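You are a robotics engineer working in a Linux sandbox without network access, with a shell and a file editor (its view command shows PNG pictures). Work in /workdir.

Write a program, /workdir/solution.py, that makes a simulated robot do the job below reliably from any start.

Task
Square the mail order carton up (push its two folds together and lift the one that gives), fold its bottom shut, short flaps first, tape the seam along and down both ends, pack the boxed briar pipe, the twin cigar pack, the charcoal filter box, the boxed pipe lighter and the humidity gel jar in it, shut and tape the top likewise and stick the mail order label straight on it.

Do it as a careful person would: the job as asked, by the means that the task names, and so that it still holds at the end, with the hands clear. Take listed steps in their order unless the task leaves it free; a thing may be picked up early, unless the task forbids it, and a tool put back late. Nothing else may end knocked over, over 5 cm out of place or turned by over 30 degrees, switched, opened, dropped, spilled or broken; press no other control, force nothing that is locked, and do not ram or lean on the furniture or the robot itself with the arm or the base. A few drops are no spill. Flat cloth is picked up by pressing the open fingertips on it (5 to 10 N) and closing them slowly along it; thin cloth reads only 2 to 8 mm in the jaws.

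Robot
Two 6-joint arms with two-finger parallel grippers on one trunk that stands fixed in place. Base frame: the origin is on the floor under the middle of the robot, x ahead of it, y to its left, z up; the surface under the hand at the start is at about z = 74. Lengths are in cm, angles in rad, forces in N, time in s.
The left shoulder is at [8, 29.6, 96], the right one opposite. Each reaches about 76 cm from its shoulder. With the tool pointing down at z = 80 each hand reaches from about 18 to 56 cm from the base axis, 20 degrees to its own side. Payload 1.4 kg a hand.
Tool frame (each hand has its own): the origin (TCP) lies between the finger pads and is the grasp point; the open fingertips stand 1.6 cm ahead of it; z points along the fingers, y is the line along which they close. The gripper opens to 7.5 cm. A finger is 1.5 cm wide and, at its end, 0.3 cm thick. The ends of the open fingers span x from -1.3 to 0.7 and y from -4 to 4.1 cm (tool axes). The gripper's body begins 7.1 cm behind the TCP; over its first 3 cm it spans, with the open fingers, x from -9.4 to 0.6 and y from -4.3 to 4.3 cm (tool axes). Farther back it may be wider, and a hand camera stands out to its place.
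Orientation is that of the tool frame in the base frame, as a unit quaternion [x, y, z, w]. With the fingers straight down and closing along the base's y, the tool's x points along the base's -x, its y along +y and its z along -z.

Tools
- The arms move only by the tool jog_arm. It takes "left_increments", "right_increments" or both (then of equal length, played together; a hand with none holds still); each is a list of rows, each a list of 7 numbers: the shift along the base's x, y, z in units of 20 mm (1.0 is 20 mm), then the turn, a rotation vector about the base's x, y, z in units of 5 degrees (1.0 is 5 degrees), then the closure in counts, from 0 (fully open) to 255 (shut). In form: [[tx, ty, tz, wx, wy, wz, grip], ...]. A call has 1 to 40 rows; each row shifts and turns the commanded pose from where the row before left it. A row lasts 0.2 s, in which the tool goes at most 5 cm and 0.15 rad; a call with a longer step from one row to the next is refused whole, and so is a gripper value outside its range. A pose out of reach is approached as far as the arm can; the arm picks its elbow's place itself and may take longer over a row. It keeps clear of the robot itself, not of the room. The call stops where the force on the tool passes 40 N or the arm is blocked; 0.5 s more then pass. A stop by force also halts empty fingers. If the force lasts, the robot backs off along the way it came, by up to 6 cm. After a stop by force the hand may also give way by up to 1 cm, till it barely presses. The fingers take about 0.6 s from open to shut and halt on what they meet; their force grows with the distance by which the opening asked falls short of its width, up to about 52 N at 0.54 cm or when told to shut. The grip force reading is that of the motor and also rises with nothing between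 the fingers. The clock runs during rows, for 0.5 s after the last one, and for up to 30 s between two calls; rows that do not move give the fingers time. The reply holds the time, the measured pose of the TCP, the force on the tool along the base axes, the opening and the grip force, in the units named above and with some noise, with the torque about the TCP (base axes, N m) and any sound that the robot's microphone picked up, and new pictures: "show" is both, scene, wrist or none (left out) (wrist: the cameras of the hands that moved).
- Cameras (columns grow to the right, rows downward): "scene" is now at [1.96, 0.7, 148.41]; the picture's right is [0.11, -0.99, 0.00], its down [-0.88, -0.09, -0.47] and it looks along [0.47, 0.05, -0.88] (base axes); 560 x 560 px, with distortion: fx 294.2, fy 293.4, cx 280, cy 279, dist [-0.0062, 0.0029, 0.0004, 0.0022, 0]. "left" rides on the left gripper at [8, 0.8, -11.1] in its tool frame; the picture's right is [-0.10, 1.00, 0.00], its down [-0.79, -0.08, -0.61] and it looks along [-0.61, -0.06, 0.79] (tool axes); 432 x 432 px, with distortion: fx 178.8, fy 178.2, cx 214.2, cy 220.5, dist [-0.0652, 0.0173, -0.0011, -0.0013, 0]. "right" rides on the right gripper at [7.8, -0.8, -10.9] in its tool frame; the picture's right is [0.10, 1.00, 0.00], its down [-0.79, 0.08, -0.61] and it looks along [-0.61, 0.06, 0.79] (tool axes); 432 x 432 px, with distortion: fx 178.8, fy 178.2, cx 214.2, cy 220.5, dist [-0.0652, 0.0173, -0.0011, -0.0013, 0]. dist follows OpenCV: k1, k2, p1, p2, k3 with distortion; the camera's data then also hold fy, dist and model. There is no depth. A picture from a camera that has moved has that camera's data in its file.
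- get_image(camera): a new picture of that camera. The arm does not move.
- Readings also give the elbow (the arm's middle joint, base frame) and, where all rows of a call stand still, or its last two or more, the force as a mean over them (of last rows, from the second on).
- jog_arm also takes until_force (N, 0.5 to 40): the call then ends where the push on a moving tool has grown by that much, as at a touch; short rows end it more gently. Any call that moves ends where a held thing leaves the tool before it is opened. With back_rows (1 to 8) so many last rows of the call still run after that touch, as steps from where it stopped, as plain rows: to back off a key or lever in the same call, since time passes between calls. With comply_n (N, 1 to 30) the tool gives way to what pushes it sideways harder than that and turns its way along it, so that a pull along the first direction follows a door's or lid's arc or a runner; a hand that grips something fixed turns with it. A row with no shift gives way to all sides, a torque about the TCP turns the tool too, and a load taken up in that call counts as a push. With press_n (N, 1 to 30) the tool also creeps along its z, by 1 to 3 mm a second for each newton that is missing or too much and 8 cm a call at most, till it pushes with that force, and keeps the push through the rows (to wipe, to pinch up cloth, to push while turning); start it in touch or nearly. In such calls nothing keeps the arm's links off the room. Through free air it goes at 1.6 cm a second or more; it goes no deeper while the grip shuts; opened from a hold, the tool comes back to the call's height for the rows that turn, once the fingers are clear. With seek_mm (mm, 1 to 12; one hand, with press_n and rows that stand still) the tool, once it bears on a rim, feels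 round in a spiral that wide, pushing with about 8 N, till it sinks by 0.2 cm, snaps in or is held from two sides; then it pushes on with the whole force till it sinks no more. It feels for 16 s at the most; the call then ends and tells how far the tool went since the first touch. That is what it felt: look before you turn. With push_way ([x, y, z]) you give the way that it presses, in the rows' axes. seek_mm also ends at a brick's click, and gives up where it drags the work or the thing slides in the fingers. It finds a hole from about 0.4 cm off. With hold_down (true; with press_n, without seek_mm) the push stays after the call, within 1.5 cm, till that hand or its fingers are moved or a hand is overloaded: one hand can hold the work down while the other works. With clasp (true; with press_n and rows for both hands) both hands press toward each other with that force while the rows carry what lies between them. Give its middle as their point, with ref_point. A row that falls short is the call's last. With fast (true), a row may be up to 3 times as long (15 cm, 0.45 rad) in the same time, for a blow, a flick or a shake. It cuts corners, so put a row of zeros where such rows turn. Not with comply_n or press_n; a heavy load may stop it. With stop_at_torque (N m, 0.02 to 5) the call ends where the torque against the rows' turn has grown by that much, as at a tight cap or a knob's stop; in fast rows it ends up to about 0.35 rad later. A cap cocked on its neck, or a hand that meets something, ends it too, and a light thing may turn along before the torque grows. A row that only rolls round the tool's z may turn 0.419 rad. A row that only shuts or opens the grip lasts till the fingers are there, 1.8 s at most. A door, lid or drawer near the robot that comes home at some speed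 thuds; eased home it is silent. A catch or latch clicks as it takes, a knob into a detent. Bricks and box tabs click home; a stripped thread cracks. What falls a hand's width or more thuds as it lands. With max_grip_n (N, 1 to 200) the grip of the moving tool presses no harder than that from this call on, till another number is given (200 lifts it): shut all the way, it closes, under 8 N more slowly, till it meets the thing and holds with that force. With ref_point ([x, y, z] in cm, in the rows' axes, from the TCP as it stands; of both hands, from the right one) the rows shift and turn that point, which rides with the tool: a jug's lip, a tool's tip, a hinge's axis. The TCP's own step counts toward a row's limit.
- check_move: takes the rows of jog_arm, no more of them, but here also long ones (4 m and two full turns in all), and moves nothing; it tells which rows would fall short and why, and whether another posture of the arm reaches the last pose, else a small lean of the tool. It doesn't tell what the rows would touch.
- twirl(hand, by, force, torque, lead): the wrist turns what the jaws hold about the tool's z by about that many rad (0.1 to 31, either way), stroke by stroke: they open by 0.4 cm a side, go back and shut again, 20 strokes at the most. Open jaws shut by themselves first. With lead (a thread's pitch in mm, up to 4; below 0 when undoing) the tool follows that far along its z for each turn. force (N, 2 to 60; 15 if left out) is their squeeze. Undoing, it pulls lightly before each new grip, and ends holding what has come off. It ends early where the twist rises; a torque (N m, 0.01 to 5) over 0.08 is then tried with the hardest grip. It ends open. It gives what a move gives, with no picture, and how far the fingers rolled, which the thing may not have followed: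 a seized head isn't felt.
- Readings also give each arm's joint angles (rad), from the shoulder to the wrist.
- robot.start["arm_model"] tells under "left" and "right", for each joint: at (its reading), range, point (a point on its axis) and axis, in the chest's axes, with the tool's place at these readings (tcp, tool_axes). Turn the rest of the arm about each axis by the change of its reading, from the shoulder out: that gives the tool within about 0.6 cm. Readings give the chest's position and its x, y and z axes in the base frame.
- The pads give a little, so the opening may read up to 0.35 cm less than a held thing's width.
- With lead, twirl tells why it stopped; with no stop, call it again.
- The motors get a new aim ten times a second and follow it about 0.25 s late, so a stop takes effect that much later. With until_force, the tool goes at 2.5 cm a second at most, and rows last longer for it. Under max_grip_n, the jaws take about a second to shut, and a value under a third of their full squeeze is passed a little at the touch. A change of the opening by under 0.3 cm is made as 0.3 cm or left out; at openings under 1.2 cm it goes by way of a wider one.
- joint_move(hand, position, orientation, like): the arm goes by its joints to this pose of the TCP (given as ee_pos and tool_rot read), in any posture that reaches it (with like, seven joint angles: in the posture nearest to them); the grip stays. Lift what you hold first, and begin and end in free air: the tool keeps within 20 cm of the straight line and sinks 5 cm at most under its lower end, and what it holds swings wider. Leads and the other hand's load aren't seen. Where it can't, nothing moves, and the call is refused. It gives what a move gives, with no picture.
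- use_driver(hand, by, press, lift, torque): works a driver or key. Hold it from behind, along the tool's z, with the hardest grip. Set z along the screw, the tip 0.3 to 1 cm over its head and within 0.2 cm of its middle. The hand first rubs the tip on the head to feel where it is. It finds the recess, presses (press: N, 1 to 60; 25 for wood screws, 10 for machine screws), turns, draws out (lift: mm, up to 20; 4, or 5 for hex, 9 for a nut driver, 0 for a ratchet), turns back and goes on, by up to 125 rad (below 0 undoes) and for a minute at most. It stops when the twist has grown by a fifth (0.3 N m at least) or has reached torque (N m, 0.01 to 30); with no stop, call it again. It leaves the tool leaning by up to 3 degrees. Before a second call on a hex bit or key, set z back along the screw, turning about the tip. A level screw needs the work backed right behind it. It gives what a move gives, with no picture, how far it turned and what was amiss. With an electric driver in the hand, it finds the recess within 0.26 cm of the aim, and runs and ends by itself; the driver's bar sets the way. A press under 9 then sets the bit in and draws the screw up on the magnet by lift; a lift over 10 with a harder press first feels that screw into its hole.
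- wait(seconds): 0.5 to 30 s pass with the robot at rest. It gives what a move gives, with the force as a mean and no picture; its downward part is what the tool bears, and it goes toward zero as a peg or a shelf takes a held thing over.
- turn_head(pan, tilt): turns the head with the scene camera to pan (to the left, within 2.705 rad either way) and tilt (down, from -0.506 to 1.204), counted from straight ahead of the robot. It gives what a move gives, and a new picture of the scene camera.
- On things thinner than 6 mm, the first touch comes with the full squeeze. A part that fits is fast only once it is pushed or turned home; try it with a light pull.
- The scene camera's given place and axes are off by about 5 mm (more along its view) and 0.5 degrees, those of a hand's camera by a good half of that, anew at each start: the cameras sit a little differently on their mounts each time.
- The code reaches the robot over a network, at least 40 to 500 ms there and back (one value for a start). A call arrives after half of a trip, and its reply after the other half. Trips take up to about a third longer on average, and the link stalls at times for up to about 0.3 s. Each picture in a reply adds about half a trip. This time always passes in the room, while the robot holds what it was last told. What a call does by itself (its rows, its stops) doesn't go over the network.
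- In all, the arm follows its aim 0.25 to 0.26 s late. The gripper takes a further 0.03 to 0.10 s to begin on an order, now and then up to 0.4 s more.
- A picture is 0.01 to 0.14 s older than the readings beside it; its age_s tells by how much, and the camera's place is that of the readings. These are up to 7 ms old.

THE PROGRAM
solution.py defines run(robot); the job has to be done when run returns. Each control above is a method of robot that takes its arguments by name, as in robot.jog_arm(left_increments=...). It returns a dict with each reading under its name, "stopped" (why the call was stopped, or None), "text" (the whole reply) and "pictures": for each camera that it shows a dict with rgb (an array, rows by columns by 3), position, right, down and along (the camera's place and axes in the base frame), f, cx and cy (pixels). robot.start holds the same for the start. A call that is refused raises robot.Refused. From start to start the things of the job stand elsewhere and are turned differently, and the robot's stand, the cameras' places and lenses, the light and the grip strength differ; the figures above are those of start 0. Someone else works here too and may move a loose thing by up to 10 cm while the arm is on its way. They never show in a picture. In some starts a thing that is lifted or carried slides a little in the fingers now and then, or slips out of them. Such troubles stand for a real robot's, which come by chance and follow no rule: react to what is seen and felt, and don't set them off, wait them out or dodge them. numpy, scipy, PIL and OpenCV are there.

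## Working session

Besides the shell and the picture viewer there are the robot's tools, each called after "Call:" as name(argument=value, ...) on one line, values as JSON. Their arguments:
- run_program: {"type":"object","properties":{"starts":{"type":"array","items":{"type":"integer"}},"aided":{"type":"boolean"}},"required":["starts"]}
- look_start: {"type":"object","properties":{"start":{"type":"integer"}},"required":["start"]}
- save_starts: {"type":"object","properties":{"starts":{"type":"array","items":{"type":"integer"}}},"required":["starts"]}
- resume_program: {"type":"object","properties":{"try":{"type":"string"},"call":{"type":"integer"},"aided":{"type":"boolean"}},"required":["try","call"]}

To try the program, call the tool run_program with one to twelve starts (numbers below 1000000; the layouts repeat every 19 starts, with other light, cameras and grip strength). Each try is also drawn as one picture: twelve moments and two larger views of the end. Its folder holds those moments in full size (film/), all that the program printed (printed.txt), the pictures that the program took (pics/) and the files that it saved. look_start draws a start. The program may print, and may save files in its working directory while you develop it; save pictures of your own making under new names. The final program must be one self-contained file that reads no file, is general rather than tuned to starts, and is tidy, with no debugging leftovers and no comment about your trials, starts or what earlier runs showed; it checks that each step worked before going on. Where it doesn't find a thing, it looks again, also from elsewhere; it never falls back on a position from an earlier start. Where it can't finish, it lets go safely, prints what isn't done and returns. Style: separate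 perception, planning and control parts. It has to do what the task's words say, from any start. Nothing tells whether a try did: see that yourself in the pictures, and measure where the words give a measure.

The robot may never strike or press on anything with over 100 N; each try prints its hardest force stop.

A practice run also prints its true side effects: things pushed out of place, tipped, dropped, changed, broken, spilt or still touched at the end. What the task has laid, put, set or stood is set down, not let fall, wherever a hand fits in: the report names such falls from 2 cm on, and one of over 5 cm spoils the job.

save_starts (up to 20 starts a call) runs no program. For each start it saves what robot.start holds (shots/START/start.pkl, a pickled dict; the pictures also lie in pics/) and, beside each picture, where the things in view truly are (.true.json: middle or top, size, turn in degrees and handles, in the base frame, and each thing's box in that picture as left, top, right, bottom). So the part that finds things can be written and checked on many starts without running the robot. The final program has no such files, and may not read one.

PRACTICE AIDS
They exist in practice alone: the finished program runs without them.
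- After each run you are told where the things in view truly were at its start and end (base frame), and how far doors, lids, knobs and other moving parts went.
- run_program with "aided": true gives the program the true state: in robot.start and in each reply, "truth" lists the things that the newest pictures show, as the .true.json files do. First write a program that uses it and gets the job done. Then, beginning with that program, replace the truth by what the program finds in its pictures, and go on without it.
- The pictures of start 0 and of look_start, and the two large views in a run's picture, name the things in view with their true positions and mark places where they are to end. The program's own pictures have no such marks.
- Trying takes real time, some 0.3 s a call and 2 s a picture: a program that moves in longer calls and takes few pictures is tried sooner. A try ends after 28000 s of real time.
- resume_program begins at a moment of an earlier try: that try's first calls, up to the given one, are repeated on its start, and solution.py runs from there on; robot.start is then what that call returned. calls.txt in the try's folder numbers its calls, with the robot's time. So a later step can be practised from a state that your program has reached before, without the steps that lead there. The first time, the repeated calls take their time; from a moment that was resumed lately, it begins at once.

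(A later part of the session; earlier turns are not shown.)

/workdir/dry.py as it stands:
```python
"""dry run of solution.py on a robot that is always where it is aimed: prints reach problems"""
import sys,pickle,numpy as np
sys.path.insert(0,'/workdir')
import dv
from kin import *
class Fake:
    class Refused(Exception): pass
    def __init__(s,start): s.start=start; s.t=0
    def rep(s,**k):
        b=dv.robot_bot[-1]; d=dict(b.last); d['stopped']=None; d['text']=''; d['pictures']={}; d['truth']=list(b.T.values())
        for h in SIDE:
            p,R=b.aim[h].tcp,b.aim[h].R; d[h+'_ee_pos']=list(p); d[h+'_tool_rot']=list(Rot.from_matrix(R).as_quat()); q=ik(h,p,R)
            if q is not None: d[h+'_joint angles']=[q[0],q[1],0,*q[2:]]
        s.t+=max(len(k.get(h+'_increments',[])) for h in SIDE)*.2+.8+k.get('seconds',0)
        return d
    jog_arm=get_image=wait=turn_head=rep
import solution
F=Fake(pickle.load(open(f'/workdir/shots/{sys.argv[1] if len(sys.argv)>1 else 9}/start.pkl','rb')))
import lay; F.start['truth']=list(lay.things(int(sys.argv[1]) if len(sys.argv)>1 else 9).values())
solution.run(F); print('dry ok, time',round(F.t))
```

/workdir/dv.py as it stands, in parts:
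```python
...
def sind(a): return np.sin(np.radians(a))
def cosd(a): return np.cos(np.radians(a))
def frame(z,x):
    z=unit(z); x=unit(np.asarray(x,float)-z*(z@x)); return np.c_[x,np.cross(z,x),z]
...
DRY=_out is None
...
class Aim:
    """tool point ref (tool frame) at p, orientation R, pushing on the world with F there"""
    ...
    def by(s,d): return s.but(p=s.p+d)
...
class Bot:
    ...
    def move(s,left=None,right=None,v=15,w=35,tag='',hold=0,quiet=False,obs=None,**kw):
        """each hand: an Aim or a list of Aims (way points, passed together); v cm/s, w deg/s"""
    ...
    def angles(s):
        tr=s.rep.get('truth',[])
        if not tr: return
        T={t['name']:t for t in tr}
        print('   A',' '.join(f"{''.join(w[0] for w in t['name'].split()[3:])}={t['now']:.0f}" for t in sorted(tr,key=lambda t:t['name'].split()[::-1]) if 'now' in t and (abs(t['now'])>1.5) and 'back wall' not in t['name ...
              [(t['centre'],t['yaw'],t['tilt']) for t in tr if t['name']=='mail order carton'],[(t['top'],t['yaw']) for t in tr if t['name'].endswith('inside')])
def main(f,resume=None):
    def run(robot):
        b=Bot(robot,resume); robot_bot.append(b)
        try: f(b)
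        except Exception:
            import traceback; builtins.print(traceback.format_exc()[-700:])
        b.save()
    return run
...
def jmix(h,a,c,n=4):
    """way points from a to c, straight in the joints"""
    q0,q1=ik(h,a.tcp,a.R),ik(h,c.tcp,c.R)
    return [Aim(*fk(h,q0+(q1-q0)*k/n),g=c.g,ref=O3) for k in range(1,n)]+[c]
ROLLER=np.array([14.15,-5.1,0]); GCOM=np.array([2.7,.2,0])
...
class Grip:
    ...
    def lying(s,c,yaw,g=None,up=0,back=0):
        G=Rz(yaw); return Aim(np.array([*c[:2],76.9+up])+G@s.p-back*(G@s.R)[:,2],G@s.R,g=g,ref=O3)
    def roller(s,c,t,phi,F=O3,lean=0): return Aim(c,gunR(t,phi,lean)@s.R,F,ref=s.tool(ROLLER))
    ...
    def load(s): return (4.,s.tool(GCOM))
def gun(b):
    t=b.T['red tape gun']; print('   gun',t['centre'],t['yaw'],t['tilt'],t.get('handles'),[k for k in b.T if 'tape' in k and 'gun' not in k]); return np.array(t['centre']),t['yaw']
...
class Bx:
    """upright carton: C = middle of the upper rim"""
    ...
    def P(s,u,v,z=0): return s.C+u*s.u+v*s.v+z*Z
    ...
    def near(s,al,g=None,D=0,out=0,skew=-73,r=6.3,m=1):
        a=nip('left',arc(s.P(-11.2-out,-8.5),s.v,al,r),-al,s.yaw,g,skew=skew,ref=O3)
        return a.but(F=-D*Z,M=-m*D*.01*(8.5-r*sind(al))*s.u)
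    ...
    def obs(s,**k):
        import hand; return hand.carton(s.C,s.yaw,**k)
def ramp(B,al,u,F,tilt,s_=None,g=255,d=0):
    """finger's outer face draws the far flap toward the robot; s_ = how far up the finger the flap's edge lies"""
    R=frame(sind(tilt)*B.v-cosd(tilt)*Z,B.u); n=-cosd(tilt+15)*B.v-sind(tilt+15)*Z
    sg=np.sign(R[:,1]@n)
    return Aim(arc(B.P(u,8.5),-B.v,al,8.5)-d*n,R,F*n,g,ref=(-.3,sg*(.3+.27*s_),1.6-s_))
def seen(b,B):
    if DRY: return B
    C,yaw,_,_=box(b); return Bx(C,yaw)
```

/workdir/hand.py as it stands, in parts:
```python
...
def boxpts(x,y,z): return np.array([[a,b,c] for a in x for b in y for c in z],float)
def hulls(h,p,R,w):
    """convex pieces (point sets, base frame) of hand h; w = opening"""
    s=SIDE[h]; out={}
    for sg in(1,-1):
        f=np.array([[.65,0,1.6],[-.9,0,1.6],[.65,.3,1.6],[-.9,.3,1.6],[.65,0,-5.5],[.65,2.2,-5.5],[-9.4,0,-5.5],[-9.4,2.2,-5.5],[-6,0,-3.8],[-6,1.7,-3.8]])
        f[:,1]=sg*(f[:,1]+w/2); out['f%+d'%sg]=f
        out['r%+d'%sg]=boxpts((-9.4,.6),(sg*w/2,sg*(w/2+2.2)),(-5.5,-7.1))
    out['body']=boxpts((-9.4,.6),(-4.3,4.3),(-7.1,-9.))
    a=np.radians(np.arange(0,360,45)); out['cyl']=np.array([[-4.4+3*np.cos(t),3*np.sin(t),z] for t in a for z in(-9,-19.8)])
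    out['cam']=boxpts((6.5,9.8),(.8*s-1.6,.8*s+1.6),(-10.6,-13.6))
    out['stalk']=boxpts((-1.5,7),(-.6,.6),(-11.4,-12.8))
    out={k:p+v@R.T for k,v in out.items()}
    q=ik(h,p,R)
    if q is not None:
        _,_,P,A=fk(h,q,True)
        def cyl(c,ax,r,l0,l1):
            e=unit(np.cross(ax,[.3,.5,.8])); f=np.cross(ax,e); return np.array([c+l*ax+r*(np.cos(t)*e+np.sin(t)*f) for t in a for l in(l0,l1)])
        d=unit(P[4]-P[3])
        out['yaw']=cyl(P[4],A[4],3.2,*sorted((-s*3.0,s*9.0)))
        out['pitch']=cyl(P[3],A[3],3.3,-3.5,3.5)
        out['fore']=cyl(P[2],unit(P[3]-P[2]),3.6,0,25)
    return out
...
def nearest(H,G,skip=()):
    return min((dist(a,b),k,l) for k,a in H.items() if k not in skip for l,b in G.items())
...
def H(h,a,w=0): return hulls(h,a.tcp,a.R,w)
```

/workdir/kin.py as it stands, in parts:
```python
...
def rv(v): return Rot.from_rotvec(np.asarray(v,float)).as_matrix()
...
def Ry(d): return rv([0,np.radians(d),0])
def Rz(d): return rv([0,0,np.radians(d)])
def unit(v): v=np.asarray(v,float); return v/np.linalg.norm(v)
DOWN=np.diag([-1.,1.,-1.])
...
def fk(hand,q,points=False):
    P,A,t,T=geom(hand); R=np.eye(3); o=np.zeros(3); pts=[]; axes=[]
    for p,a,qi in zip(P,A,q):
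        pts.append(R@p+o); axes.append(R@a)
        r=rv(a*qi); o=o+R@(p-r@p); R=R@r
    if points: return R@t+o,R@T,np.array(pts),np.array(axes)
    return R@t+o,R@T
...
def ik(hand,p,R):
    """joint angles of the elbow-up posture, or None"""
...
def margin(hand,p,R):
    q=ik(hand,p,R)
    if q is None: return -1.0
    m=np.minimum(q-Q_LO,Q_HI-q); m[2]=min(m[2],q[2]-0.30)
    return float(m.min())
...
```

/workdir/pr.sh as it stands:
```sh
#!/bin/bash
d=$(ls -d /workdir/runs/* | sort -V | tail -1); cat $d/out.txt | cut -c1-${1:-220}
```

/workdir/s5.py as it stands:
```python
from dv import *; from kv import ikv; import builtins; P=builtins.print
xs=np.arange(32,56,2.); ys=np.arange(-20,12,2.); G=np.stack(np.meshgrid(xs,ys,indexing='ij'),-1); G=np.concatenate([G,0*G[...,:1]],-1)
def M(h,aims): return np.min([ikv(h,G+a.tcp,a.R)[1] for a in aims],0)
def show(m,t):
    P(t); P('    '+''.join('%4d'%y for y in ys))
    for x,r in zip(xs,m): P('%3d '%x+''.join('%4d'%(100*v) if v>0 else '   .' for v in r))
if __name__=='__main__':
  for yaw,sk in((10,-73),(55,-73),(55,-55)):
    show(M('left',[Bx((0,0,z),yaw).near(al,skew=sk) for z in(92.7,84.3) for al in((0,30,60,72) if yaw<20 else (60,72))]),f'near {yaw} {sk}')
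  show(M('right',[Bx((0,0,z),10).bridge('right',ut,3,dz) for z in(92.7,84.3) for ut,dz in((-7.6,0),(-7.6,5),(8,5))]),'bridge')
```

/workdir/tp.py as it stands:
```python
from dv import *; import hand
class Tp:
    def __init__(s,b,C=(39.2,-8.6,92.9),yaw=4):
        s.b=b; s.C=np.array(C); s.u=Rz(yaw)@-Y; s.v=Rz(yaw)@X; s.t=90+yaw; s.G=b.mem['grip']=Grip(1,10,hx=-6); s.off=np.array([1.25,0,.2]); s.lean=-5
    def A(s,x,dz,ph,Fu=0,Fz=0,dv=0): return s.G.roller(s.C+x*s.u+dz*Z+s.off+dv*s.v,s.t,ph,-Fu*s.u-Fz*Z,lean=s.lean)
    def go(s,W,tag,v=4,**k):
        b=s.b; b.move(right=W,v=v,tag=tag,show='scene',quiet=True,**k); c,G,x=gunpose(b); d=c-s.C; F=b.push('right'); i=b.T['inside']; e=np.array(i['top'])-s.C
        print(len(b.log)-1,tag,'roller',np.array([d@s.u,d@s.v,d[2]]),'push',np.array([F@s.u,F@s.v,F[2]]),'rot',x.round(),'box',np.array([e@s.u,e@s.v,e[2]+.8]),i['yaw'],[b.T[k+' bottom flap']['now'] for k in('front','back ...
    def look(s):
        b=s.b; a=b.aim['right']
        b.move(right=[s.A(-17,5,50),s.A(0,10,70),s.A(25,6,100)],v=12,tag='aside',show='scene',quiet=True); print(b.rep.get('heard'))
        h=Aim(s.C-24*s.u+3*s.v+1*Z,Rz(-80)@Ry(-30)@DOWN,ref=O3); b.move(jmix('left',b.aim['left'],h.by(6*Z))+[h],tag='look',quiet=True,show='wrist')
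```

View /workdir/v/a.png

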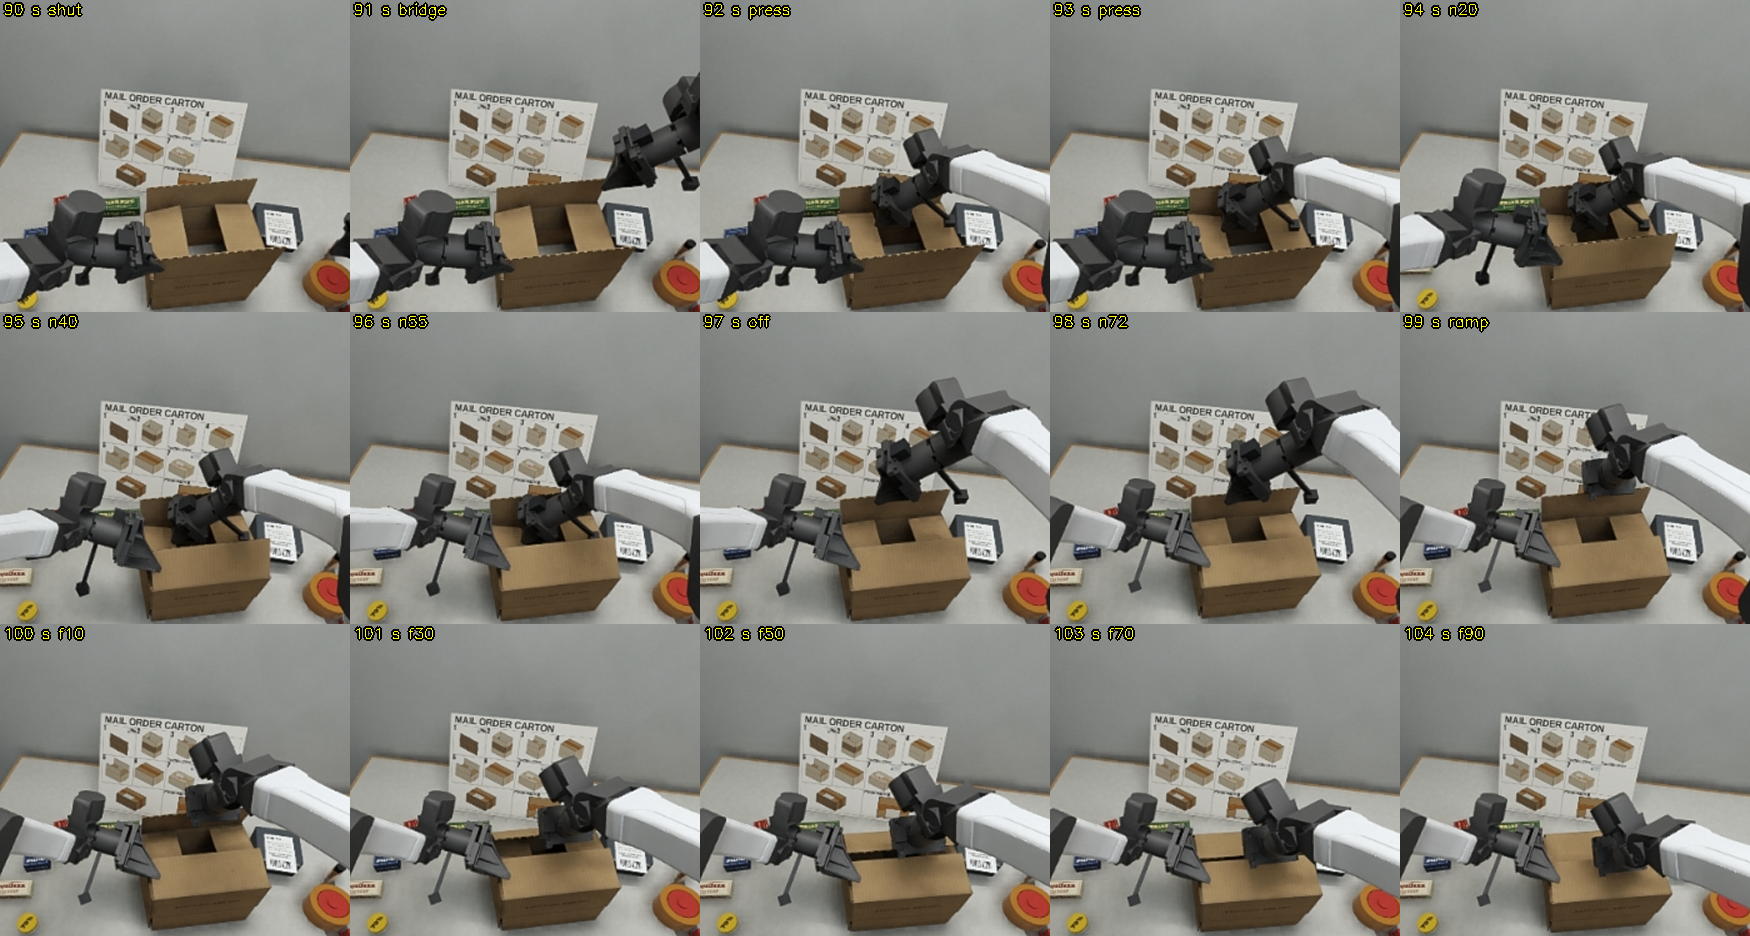

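```bash
cd /workdir
cat >> dv.py <<'EOF'
def ski(B,u,v,z,F=0,lean=20,slew=0,tilt=42,g=255):
    n=Rz(slew)@-B.v; R=frame(sind(tilt)*n-cosd(tilt)*Z,Z); R=rv(-n*np.radians(lean))@R
    return Aim(B.P(u,v,z),R,-F*Z,g,ref=(-4.9,0,-1.9))
def back(B,u,v,z,F=0,slew=35,tilt=40,g=255):
    n=Rz(slew)@-B.v; return Aim(B.P(u,v,z),frame(sind(tilt)*n-cosd(tilt)*Z,-Z),-F*Z,g,ref=(0,0,1.6))
def gunhulls(c,G):
    import hand; a=np.radians(np.arange(0,360,45))
    out={'handle':hand.boxpts((-15.3,-3.6),(-3.3,-.1),(-1.3,1.3)),'roll':np.array([[3.2+5.4*np.cos(t),1+5.4*np.sin(t),z] for t in a for z in(-2.9,2.9)]),'head':hand.boxpts((8,15.3),(-6.3,-2),(-2.9,2.9))}
    return {k:c+(p-ROLLER)@G.T for k,p in out.items()}
EOF
cat > s8.py <<'EOF'
from s5 import *; import hand
ZS=(92.7,84.3)
def path(B,Gp,PA=88,PB=42): return [Gp.roller(B.P(u,0,dz),90+B.yaw,ph) for u,dz,ph in((17,-6,PA),(13.7,-6,PA),(13.7,1.5,PA),(11,1.2,PA-5),(0,1.2,65),(-12,1.2,PB),(-13.7,0,PB),(-13.7,-6,PB),(-13.7,-6,PB+25))]
if __name__=='__main__':
  for yaw in(40,45,50,55,60):
    Bs=[Bx((0,0,z),yaw) for z in ZS]
    mt=np.max([M('right',sum([path(B,Grip(1,tau)) for B in Bs],[])) for tau in(5,10,15,20)],0)
    for sk in(-55,-62,-70):
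        mn=M('left',[B.near(al,skew=sk,out=o) for B in Bs for al,o in((45,0),(45,5))])
        m=np.minimum(mt,mn); i=np.unravel_index(m.argmax(),m.shape); P(yaw,sk,round(m.max(),2),xs[i[0]],ys[i[1]],(m>.12).sum())
  Bs=[Bx((0,0,z),50) for z in ZS]
  for lean in(-20,0,20):
    for slew in(0,15,30):
        m=M('left',[ski(B,-6.5,0,z,lean=lean,slew=slew) for B in Bs for z in(0,9)]); P('ski',lean,slew,m[5,5].round(2),m[5,8].round(2))
EOF
python3 s8.py
```

```text
40 -55 0.75 50.0 -12.0 179
40 -62 0.73 52.0 -10.0 159
40 -70 0.6 54.0 -4.0 134
45 -55 0.66 48.0 -12.0 166
45 -62 0.64 52.0 -10.0 146
45 -70 0.52 52.0 -16.0 125
50 -55 0.61 50.0 -8.0 156
50 -62 0.55 50.0 -10.0 135
50 -70 0.46 54.0 -8.0 118
55 -55 0.51 48.0 -8.0 142
55 -62 0.45 52.0 -4.0 125
55 -70 0.39 52.0 -8.0 110
60 -55 0.42 50.0 -2.0 106
60 -62 0.39 48.0 -8.0 92
60 -70 0.36 50.0 -8.0 80
ski -20 0 0.49 0.42
ski -20 15 0.2 0.34
ski -20 30 -0.09 0.02
ski 0 0 -0.21 -0.12
ski 0 15 0.19 0.25
ski 0 30 -0.15 -0.01
ski 20 0 -1.0 -1.0
ski 20 15 -1.0 -0.32
ski 20 30 -0.16 0.01
```

```bash
cd /workdir && cat > s9.py <<'EOF'
from s8 import *
def clear(B,Gp,L,idx):
    HL=hand.H('left',L); w=(9,)
    for k in idx:
        a=path(B,Gp)[k]; HR=hand.H('right',a,2.2); HR.update(gunhulls(a.p,a.R@Gp.R.T)); w=min(w,(*hand.nearest(HL,HR),k))
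    return (round(float(w[0]),1),*w[1:])
def upper(h,a):
    _,_,Pp,A=fk(h,ik(h,a.tcp,a.R),True); return Pp[1],Pp[2]
for yaw,C in((40,(42,-12)),(45,(42,-10)),(45,(42,-14)),(50,(42,-8)),(50,(44,-12)),(55,(42,-8)),(55,(44,-8))):
    Bs=[Bx((*C,z),yaw) for z in ZS]; Gp=Grip(1,12)
    mg=lambda h,L:round(min(margin(h,a.tcp,a.R) for a in L),2)
    P(yaw,C,'tape',mg('right',sum([path(B,Gp) for B in Bs],[])),'turn',mg('left',[B.near(45,skew=-66,out=o) for B in Bs for o in(0,5)]),'ski',mg('left',[ski(B,-6.5,0,z,lean=-20) for B in Bs for z in(0,9)]),
      'back',mg('left',[back(B,2,6,z) for B in Bs for z in(0,4)]),[clear(B,Gp,back(B,2,6,0),range(4,9)) for B in Bs],clear(Bs[0],Gp,ski(Bs[0],-6.5,0,0,lean=-20),[2,3]))
EOF
python3 - <<'EOF'
s=open('/workdir/hand.py').read()
s=s.replace("out['fore']=cyl(P[2],unit(P[3]-P[2]),3.6,0,25)","out['fore']=cyl(P[2],unit(P[3]-P[2]),3.6,0,25); out['upper']=cyl(P[1],unit(P[2]-P[1]),4.2,0,29)")
open('/workdir/hand.py','w').write(s)
EOF
python3 s9.py
```

```text
40 (42, -12) tape 0.51 turn 0.35 ski 0.17 back -1.0 [(0.0, 'f-1', 'roll', 4), (0.0, 'f-1', 'roll', 4)] (5.8, 'f-1', 'head', 3)
45 (42, -10) tape 0.5 turn 0.27 ski 0.34 back -1.0 [(0.0, 'body', 'roll', 4), (0.0, 'body', 'roll', 4)] (5.8, 'f-1', 'head', 3)
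45 (42, -14) tape 0.37 turn 0.39 ski 0.34 back -1.0 [(0.0, 'body', 'roll', 4), (0.0, 'body', 'roll', 4)] (5.8, 'f-1', 'head', 3)
50 (42, -8) tape 0.48 turn 0.21 ski 0.47 back 0.18 [(0.0, 'r-1', 'roll', 4), (0.0, 'r-1', 'roll', 4)] (5.8, 'f-1', 'head', 3)
50 (44, -12) tape 0.39 turn 0.38 ski 0.42 back -1.0 [(0.0, 'r-1', 'roll', 4), (0.0, 'r-1', 'roll', 4)] (5.8, 'f-1', 'head', 3)
55 (42, -8) tape 0.41 turn 0.22 ski 0.46 back 0.39 [(0.0, 'f-1', 'roll', 4), (0.0, 'f-1', 'roll', 4)] (5.8, 'f-1', 'head', 3)
55 (44, -8) tape 0.44 turn 0.27 ski 0.49 back 0.12 [(0.0, 'f-1', 'roll', 4), (0.0, 'f-1', 'roll', 4)] (5.8, 'f-1', 'head', 3)
```

```bash
cd /workdir && python3 - <<'EOF'
s=open('dv.py').read()
i=s.index('def back('); j=s.index('def gunhulls')
s=s[:i]+"""def back(B,u,v,z,F=0,tilt=40): return Aim(B.P(u,v,z),ski(B,0,0,0,lean=-20,tilt=tilt).R,-F*Z,255,ref=(0,0,1.6))
"""+s[j:]
open('dv.py','w').write(s)
EOF
python3 s9.py
```

```text
40 (42, -12) tape 0.51 turn 0.35 ski 0.17 back -1.0 [(2.6, 'f+1', 'head', 4), (2.6, 'f+1', 'head', 4)] (5.8, 'f-1', 'head', 3)
45 (42, -10) tape 0.5 turn 0.27 ski 0.34 back -1.0 [(2.6, 'f+1', 'head', 4), (2.6, 'f+1', 'head', 4)] (5.8, 'f-1', 'head', 3)
45 (42, -14) tape 0.37 turn 0.39 ski 0.34 back -1.0 [(2.6, 'f+1', 'head', 4), (2.6, 'f+1', 'head', 4)] (5.8, 'f-1', 'head', 3)
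50 (42, -8) tape 0.48 turn 0.21 ski 0.47 back -1.0 [(2.6, 'f+1', 'head', 4), (2.6, 'f+1', 'head', 4)] (5.8, 'f-1', 'head', 3)
50 (44, -12) tape 0.39 turn 0.38 ski 0.42 back -1.0 [(2.6, 'f+1', 'head', 4), (2.6, 'f+1', 'head', 4)] (5.8, 'f-1', 'head', 3)
55 (42, -8) tape 0.41 turn 0.22 ski 0.46 back 0.18 [(2.6, 'f+1', 'head', 4), (2.6, 'f+1', 'head', 4)] (5.8, 'f-1', 'head', 3)
55 (44, -8) tape 0.44 turn 0.27 ski 0.49 back -1.0 [(2.6, 'f+1', 'head', 4), (2.6, 'f+1', 'head', 4)] (5.8, 'f-1', 'head', 3)
```

```bash
cd /workdir && python3 - <<'EOF'
s=open('dv.py').read()
s=s.replace("def back(B,u,v,z,F=0,tilt=40): return Aim(B.P(u,v,z),ski(B,0,0,0,lean=-20,tilt=tilt).R","def back(B,u,v,z,F=0,tilt=32,lean=-22): return Aim(B.P(u,v,z),ski(B,0,0,0,lean=lean,tilt=tilt).R")
open('dv.py','w').write(s)
s=open('s9.py').read().replace('back(B,2,6','back(B,-2,6'); open('s9.py','w').write(s)
EOF
python3 s9.py
```

```text
40 (42, -12) tape 0.51 turn 0.35 ski 0.17 back -1.0 [(1.4, 'cam', 'roll', 5), (1.4, 'cam', 'roll', 5)] (5.8, 'f-1', 'head', 3)
45 (42, -10) tape 0.5 turn 0.27 ski 0.34 back 0.14 [(1.4, 'cam', 'roll', 5), (1.4, 'cam', 'roll', 5)] (5.8, 'f-1', 'head', 3)
45 (42, -14) tape 0.37 turn 0.39 ski 0.34 back -1.0 [(1.4, 'cam', 'roll', 5), (1.4, 'cam', 'roll', 5)] (5.8, 'f-1', 'head', 3)
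50 (42, -8) tape 0.48 turn 0.21 ski 0.47 back 0.35 [(1.4, 'cam', 'roll', 5), (1.4, 'cam', 'roll', 5)] (5.8, 'f-1', 'head', 3)
50 (44, -12) tape 0.39 turn 0.38 ski 0.42 back 0.2 [(1.4, 'cam', 'roll', 5), (1.4, 'cam', 'roll', 5)] (5.8, 'f-1', 'head', 3)
55 (42, -8) tape 0.41 turn 0.22 ski 0.46 back 0.5 [(1.4, 'cam', 'roll', 5), (1.4, 'cam', 'roll', 5)] (5.8, 'f-1', 'head', 3)
55 (44, -8) tape 0.44 turn 0.27 ski 0.49 back 0.42 [(1.4, 'cam', 'roll', 5), (1.4, 'cam', 'roll', 5)] (5.8, 'f-1', 'head', 3)
```

```bash
cd /workdir && sed -i 's/def back(B,u,v,z,F=0,tilt=32/def back(B,u,v,z,F=0,tilt=38/' dv.py && cat >> tp.py <<'EOF'
def fetch(b,c,gy,c2,gy2):
    N=Grip(0,30); Fl=Grip(1,10,hx=-6)
    b.move(right=jmix('right',b.aim['right'],N.lying(c,gy,0,up=10)),tag='over',quiet=True)
    b.move(right=N.lying(c,gy),v=8,quiet=True); b.move(right=N.lying(c,gy,255),hold=5,tag='shut'); b.load['right']=N.load
    b.move(right=[N.lying(c,gy,up=1.5),N.lying(c2,gy2,up=1.5),N.lying(c2,gy2)],v=6,quiet=True); b.load['right']=None
    b.move(right=N.lying(c2,gy2),quiet=True); b.move(right=N.lying(c2,gy2,0),hold=3,quiet=True)
    a=N.lying(c2,gy2,up=9); b.move(right=a,tag='up',show='scene',quiet=True)
    if not DRY: c2,gy2=gun(b)
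    b.move(right=jmix('right',a,Fl.lying(c2,gy2,0,up=9),6),quiet=True)
    b.move(right=Fl.lying(c2,gy2),v=8,quiet=True); b.move(right=Fl.lying(c2,gy2,255),hold=5,tag='shut'); b.load['right']=Fl.load
    b.move(right=Fl.lying(c2,gy2,up=12),v=8,quiet=True)
EOF
cat > solution.py <<'EOF'
import sys; sys.path.insert(0,'/workdir')
from tp import *
def f(b):
    B=Bx((38.2,-11.8,92.7),8)
    N=lambda *a,**k:B.near(*a,skew=-70,**k)
    W=lambda *a,**k:ramp(B,*a,**k)
    b.move(right=[W(60,5,2,30,1.5),W(40,5,0,30,1.5,d=2)],v=8,tag='off',show='scene'); b.angles()
    b.move(right=jmix('right',b.aim['right'],Aim((36,-40,98),Rz(30)@Ry(-45)@DOWN,ref=O3)),tag='aside',quiet=True)
    way=[N(42),N(42).by(1.2*Z)]; B=Bx((42,-9,92.7),52)
    b.move(way+[N(42).by(1.2*Z),N(42)],v=8,tag='turn',show='scene'); b.angles()
    b.move(N(40,150),hold=3,quiet=True); b.move([N(40,out=5),N(40,out=5).by(8*Z)],tag='out',show='scene'); b.angles()
    B=seen(b,B); K=B.obs(left=85,right=85,near=38,far=48)
    S=lambda z,F=0,v=0:ski(B,-6.5,v,z,F,lean=-20)
    b.move([*jmix('left',b.aim['left'],S(11,v=-.5)),S(8,v=-.5)],tag='ski',show='scene',obs=K); b.angles()
    for z,F in((5,6),(3,13),(1,20),(.3,24)):
        b.move(S(z,F,-.5*z/6),v=5,tag='press',show='scene'); b.angles()
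    fetch(b,np.array([32,-47.]),2,np.array([31,-49.]),28)
    T=Tp(b,B.C+.2*Z,B.yaw); T.off=O3
    b.move(right=jmix('right',b.aim['right'],T.A(20,-2,90),6),tag='ready',show='both')
    if not DRY: T.go(T.A(17,-5,90),'near')
run=main(f,(45,104))
EOF
python3 dry.py
```

```text
!! obs ski left 1.0 ('f+1', 'near', 16) 17
dry ok, time 59
```

Call:
resume_program(try="runs/045_start9", call=104, aided=true)

```text
start 9: the program ran to its end; ended at 353 s after 23 calls; force stops 0; side effects: wc carton front bottom is still touched; wc gun is still touched; wc carton back bottom is still touched; picture: runs/046_start9/film.png
truly, at the start (base frame, cm): mail order carton middle [37.0, 3.4, 74.2], turned -98.0 degrees; boxed briar pipe middle [58.5, 10.2, 75.9], turned -84.0 degrees; mail order carton inside top [32.6, 4.0, 82.8], turned -98.0 degrees; twin cigar pack middle [38.0, 39.1, 75.3], turned -84.0 degrees; charcoal filter box middle [46.7, 32.5, 75.7], turned 101.0 degrees; boxed pipe lighter middle [58.4, 27.5, 75.4], turned 21.0 degrees; humidity gel jar middle [27.9, 29.9, 75.9], turned -30.0 degrees; mail order label middle [48.9, -35.1, 81.5], turned -98.0 degrees; red tape gun middle [32.0, -47.0, 76.9], turned 2.0 degrees; label feeder middle [51.5, -35.4, 77.7], turned -98.0 degrees; mail order carton right wall middle [34.2, -17.4, 74.5], turned to 2.0 degrees (shut 90.0, open 0.0); mail order carton right bottom flap middle [25.2, -16.2, 74.5], turned to -0.0 degrees (shut 90.0, open 0.0); mail order carton back wall middle [34.7, -13.4, 75.2], turned to 178.0 degrees (shut 90.0, open 0.0); mail order carton back bottom flap middle [25.4, -12.1, 75.2], turned to 0.0 degrees (shut 90.0, open 0.0); mail order carton back top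 flap middle [44.0, -14.7, 75.2], turned to 0.0 degrees (shut 90.0, open 0.0)
truly, at the end (base frame, cm): mail order carton middle [37.4, -15.8, 87.6], turned -38.0 degrees; boxed briar pipe middle [58.5, 10.2, 75.9], turned -84.0 degrees; mail order carton inside top [42.7, -9.0, 92.1], turned -38.0 degrees; twin cigar pack middle [37.5, 38.9, 75.3], turned -86.0 degrees; charcoal filter box middle [46.7, 32.5, 75.7], turned 101.0 degrees; boxed pipe lighter middle [58.4, 27.5, 75.4], turned 21.0 degrees; humidity gel jar middle [27.9, 29.9, 75.9], turned -30.0 degrees; mail order label middle [48.9, -35.1, 81.5], turned -98.0 degrees; mail order carton left bottom flap middle [36.2, -4.1, 92.3], turned to 89.5 degrees (shut 90.0, open 0.0); red tape gun middle [60.5, -23.2, 101.0], turned 141.0 degrees; mail order carton front bottom flap middle [40.0, -12.5, 93.3], turned to 81.8 degrees (shut 90.0, open 0.0); mail order carton left wall middle [32.9, -1.3, 87.6], turned to 88.3 degrees (shut 90.0, open 0.0); mail order carton back bottom flap middle [45.7, -5.8, 93.1], turned to 84.7 degrees (shut 90.0, open 0.0); mail order carton back wall middle [48.4, -2.4, 87.6], turned to 91.7 degrees (shut 90.0, open 0.0); mail order carton right bottom flap middle [49.5, -14.2, 92.3], turned to 89.6 degrees (shut 90.0, open 0.0); mail order carton left top flap middle [32.8, -1.3, 78.6], turned to -1.1 degrees (shut 90.0, open 0.0)
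truly, parts that move: mail order carton right wall turns from 90 (shut) to 0 (open) degrees: 2 at the start, 2 to 92.1 on the way, 89.4 at the end; mail order carton right bottom flap turns from 90 (shut) to 0 (open) degrees: -0 at the start, -0 to 90 on the way, 89.6 at the end; mail order carton back wall turns from 90 (shut) to 0 (open) degrees: 178 at the start, 87.9 to 178 on the way, 91.7 at the end; mail order carton back bottom flap turns from 90 (shut) to 0 (open) degrees: 0 at the start, 0 to 90.3 on the way, 84.7 at the end; mail order carton back top flap turns from 90 (shut) to 0 (open) degrees: 0 at the start, 0 to 1 on the way, 0.9 at the end; mail order carton left bottom flap turns from 90 (shut) to 0 (open) degrees: 74.2 at the start, 74.2 to 109.7 on the way, 89.5 at the end; mail order carton front bottom flap turns from 90 (shut) to 0 (open) degrees: -1.1 at the start, -1.1 to 81.8 on the way, 81.8 at the end; mail order carton left wall turns from 90 (shut) to 0 (open) degrees: 87.8 at the start, 87.8 to 92.1 on the way, 88.3 at the end
```

```bash
cd /workdir && ./pr.sh 200; python3 mont.py last scene 4 1.25 170,90,500,360 -11:
```

```text
#105 off      t=294 r [ 43.3 -16.3 100.9] err [-0.  -0.1  0.3] r [0. 0. 0.] push [ 1. -0. -1.] w 0.0 
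   A bbf=47 fbf=75 lbf=89 rbf=89 lw=90 rw=90 [([29.6, -13.0, 87.6], -82.0, 90)] [([38.2, -11.8, 92.1], -82.0)]
#107 turn     t=301 l [30.4 -5.8 97.8] err [-0.2 -0.3  0.4] r [ 0. -0. -1.] push [ 1. -1.  0.] w 0.26 
   A bbf=46 fbf=40 lbf=88 rbf=88 lw=89 [([37.9, -15.2, 87.7], -38.0, 90)] [([43.3, -8.4, 92.1], -38.0)]
#109 out      t=304 l [ 26.4  -2.8 104.8] err [-0.1 -0.3 -0.7] r [ 1.  0. -0.] push [-3.  6.  3.] w 3.06 
   A bbf=46 fbf=40 lbf=88 rbf=88 lw=89 [([37.9, -15.3, 87.6], -38.0, 90)] [([43.2, -8.4, 92.1], -38.0)]
#110 ski      t=309 l [ 37.6  -5.  101.4] err [-0.2 -0.2  0.7] r [-0. -1. -1.] push [ 1. -1. -0.] w 0.0 
   A bbf=46 fbf=40 lbf=88 rbf=88 lw=89 [([37.9, -15.3, 87.6], -38.0, 90)] [([43.2, -8.4, 92.1], -38.0)]
#111 press    t=311 l [37.6 -4.4 97.6] err [-0.2  0.3 -0.1] r [ 1.  1. -0.] push [ 1. -2. -6.] w 0.0 
   A bbf=54 fbf=55 lbf=89 rbf=88 lw=89 [([37.4, -15.8, 87.6], -38.0, 90)] [([42.8, -8.9, 92.1], -38.0)]
#112 press    t=313 l [37.9 -3.8 94.1] err [-0.1  0.8 -1.6] r [4. 2. 1.] push [ -0.  -1. -10.] w 0.0 
   A bbf=79 fbf=80 lbf=89 rbf=89 ftf=7 lw=88 [([37.2, -16.1, 87.6], -38.0, 90)] [([42.5, -9.3, 92.1], -38.0)]
#113 press    t=315 l [37.8 -3.6 93.6] err [-0.2  0.9 -0.1] r [4. 1. 1.] push [  1.  -4. -21.] w 0.0 
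   A bbf=80 fbf=80 lbf=89 rbf=89 ftf=6 lw=88 [([37.2, -16.0, 87.6], -38.0, 90)] [([42.6, -9.2, 92.1], -38.0)]
#114 press    t=316 l [37.8 -3.4 93. ] err [-0.2  1.  -0. ] r [5. 1. 1.] push [  0.  -5. -25.] w 0.0 
   A bbf=83 fbf=81 lbf=89 rbf=90 ftf=6 lw=88 [([37.3, -15.9, 87.6], -38.0, 90)] [([42.6, -9.1, 92.1], -38.0)]
#117 shut     t=323 r [ 26.4 -49.   76.6] err [ 0.3 -0.1  0.3] r [-0. -1.  0.] push [ 0. -0. -2.] w 2.18 
   gun [31.2, -48.3, 76.9] 28.0 0 [[23.8, -54.2, 76.9]] []
#124 shut     t=341 r [ 27.3 -53.   76.7] err [ 0.6 -0.4  0.4] r [-1. -1. -0.] push [-1.  0.  0.] w 2.18 
#126 ready    t=351 r [ 58.9 -20.8  91. ] err [-0.1 -0.1  0.1] r [ 1.  0. -0.] push [ 0.  0. -1.] w 2.18 
127 near roller [16.6 -0.9 -5.6] push [ 0.4 -0.3  0.1] rot [-2.  6. -1.] box [-0.  -0.8  0. ] -38.0 [81.8, 84.7] None None
(1014, 1648, 3)
```

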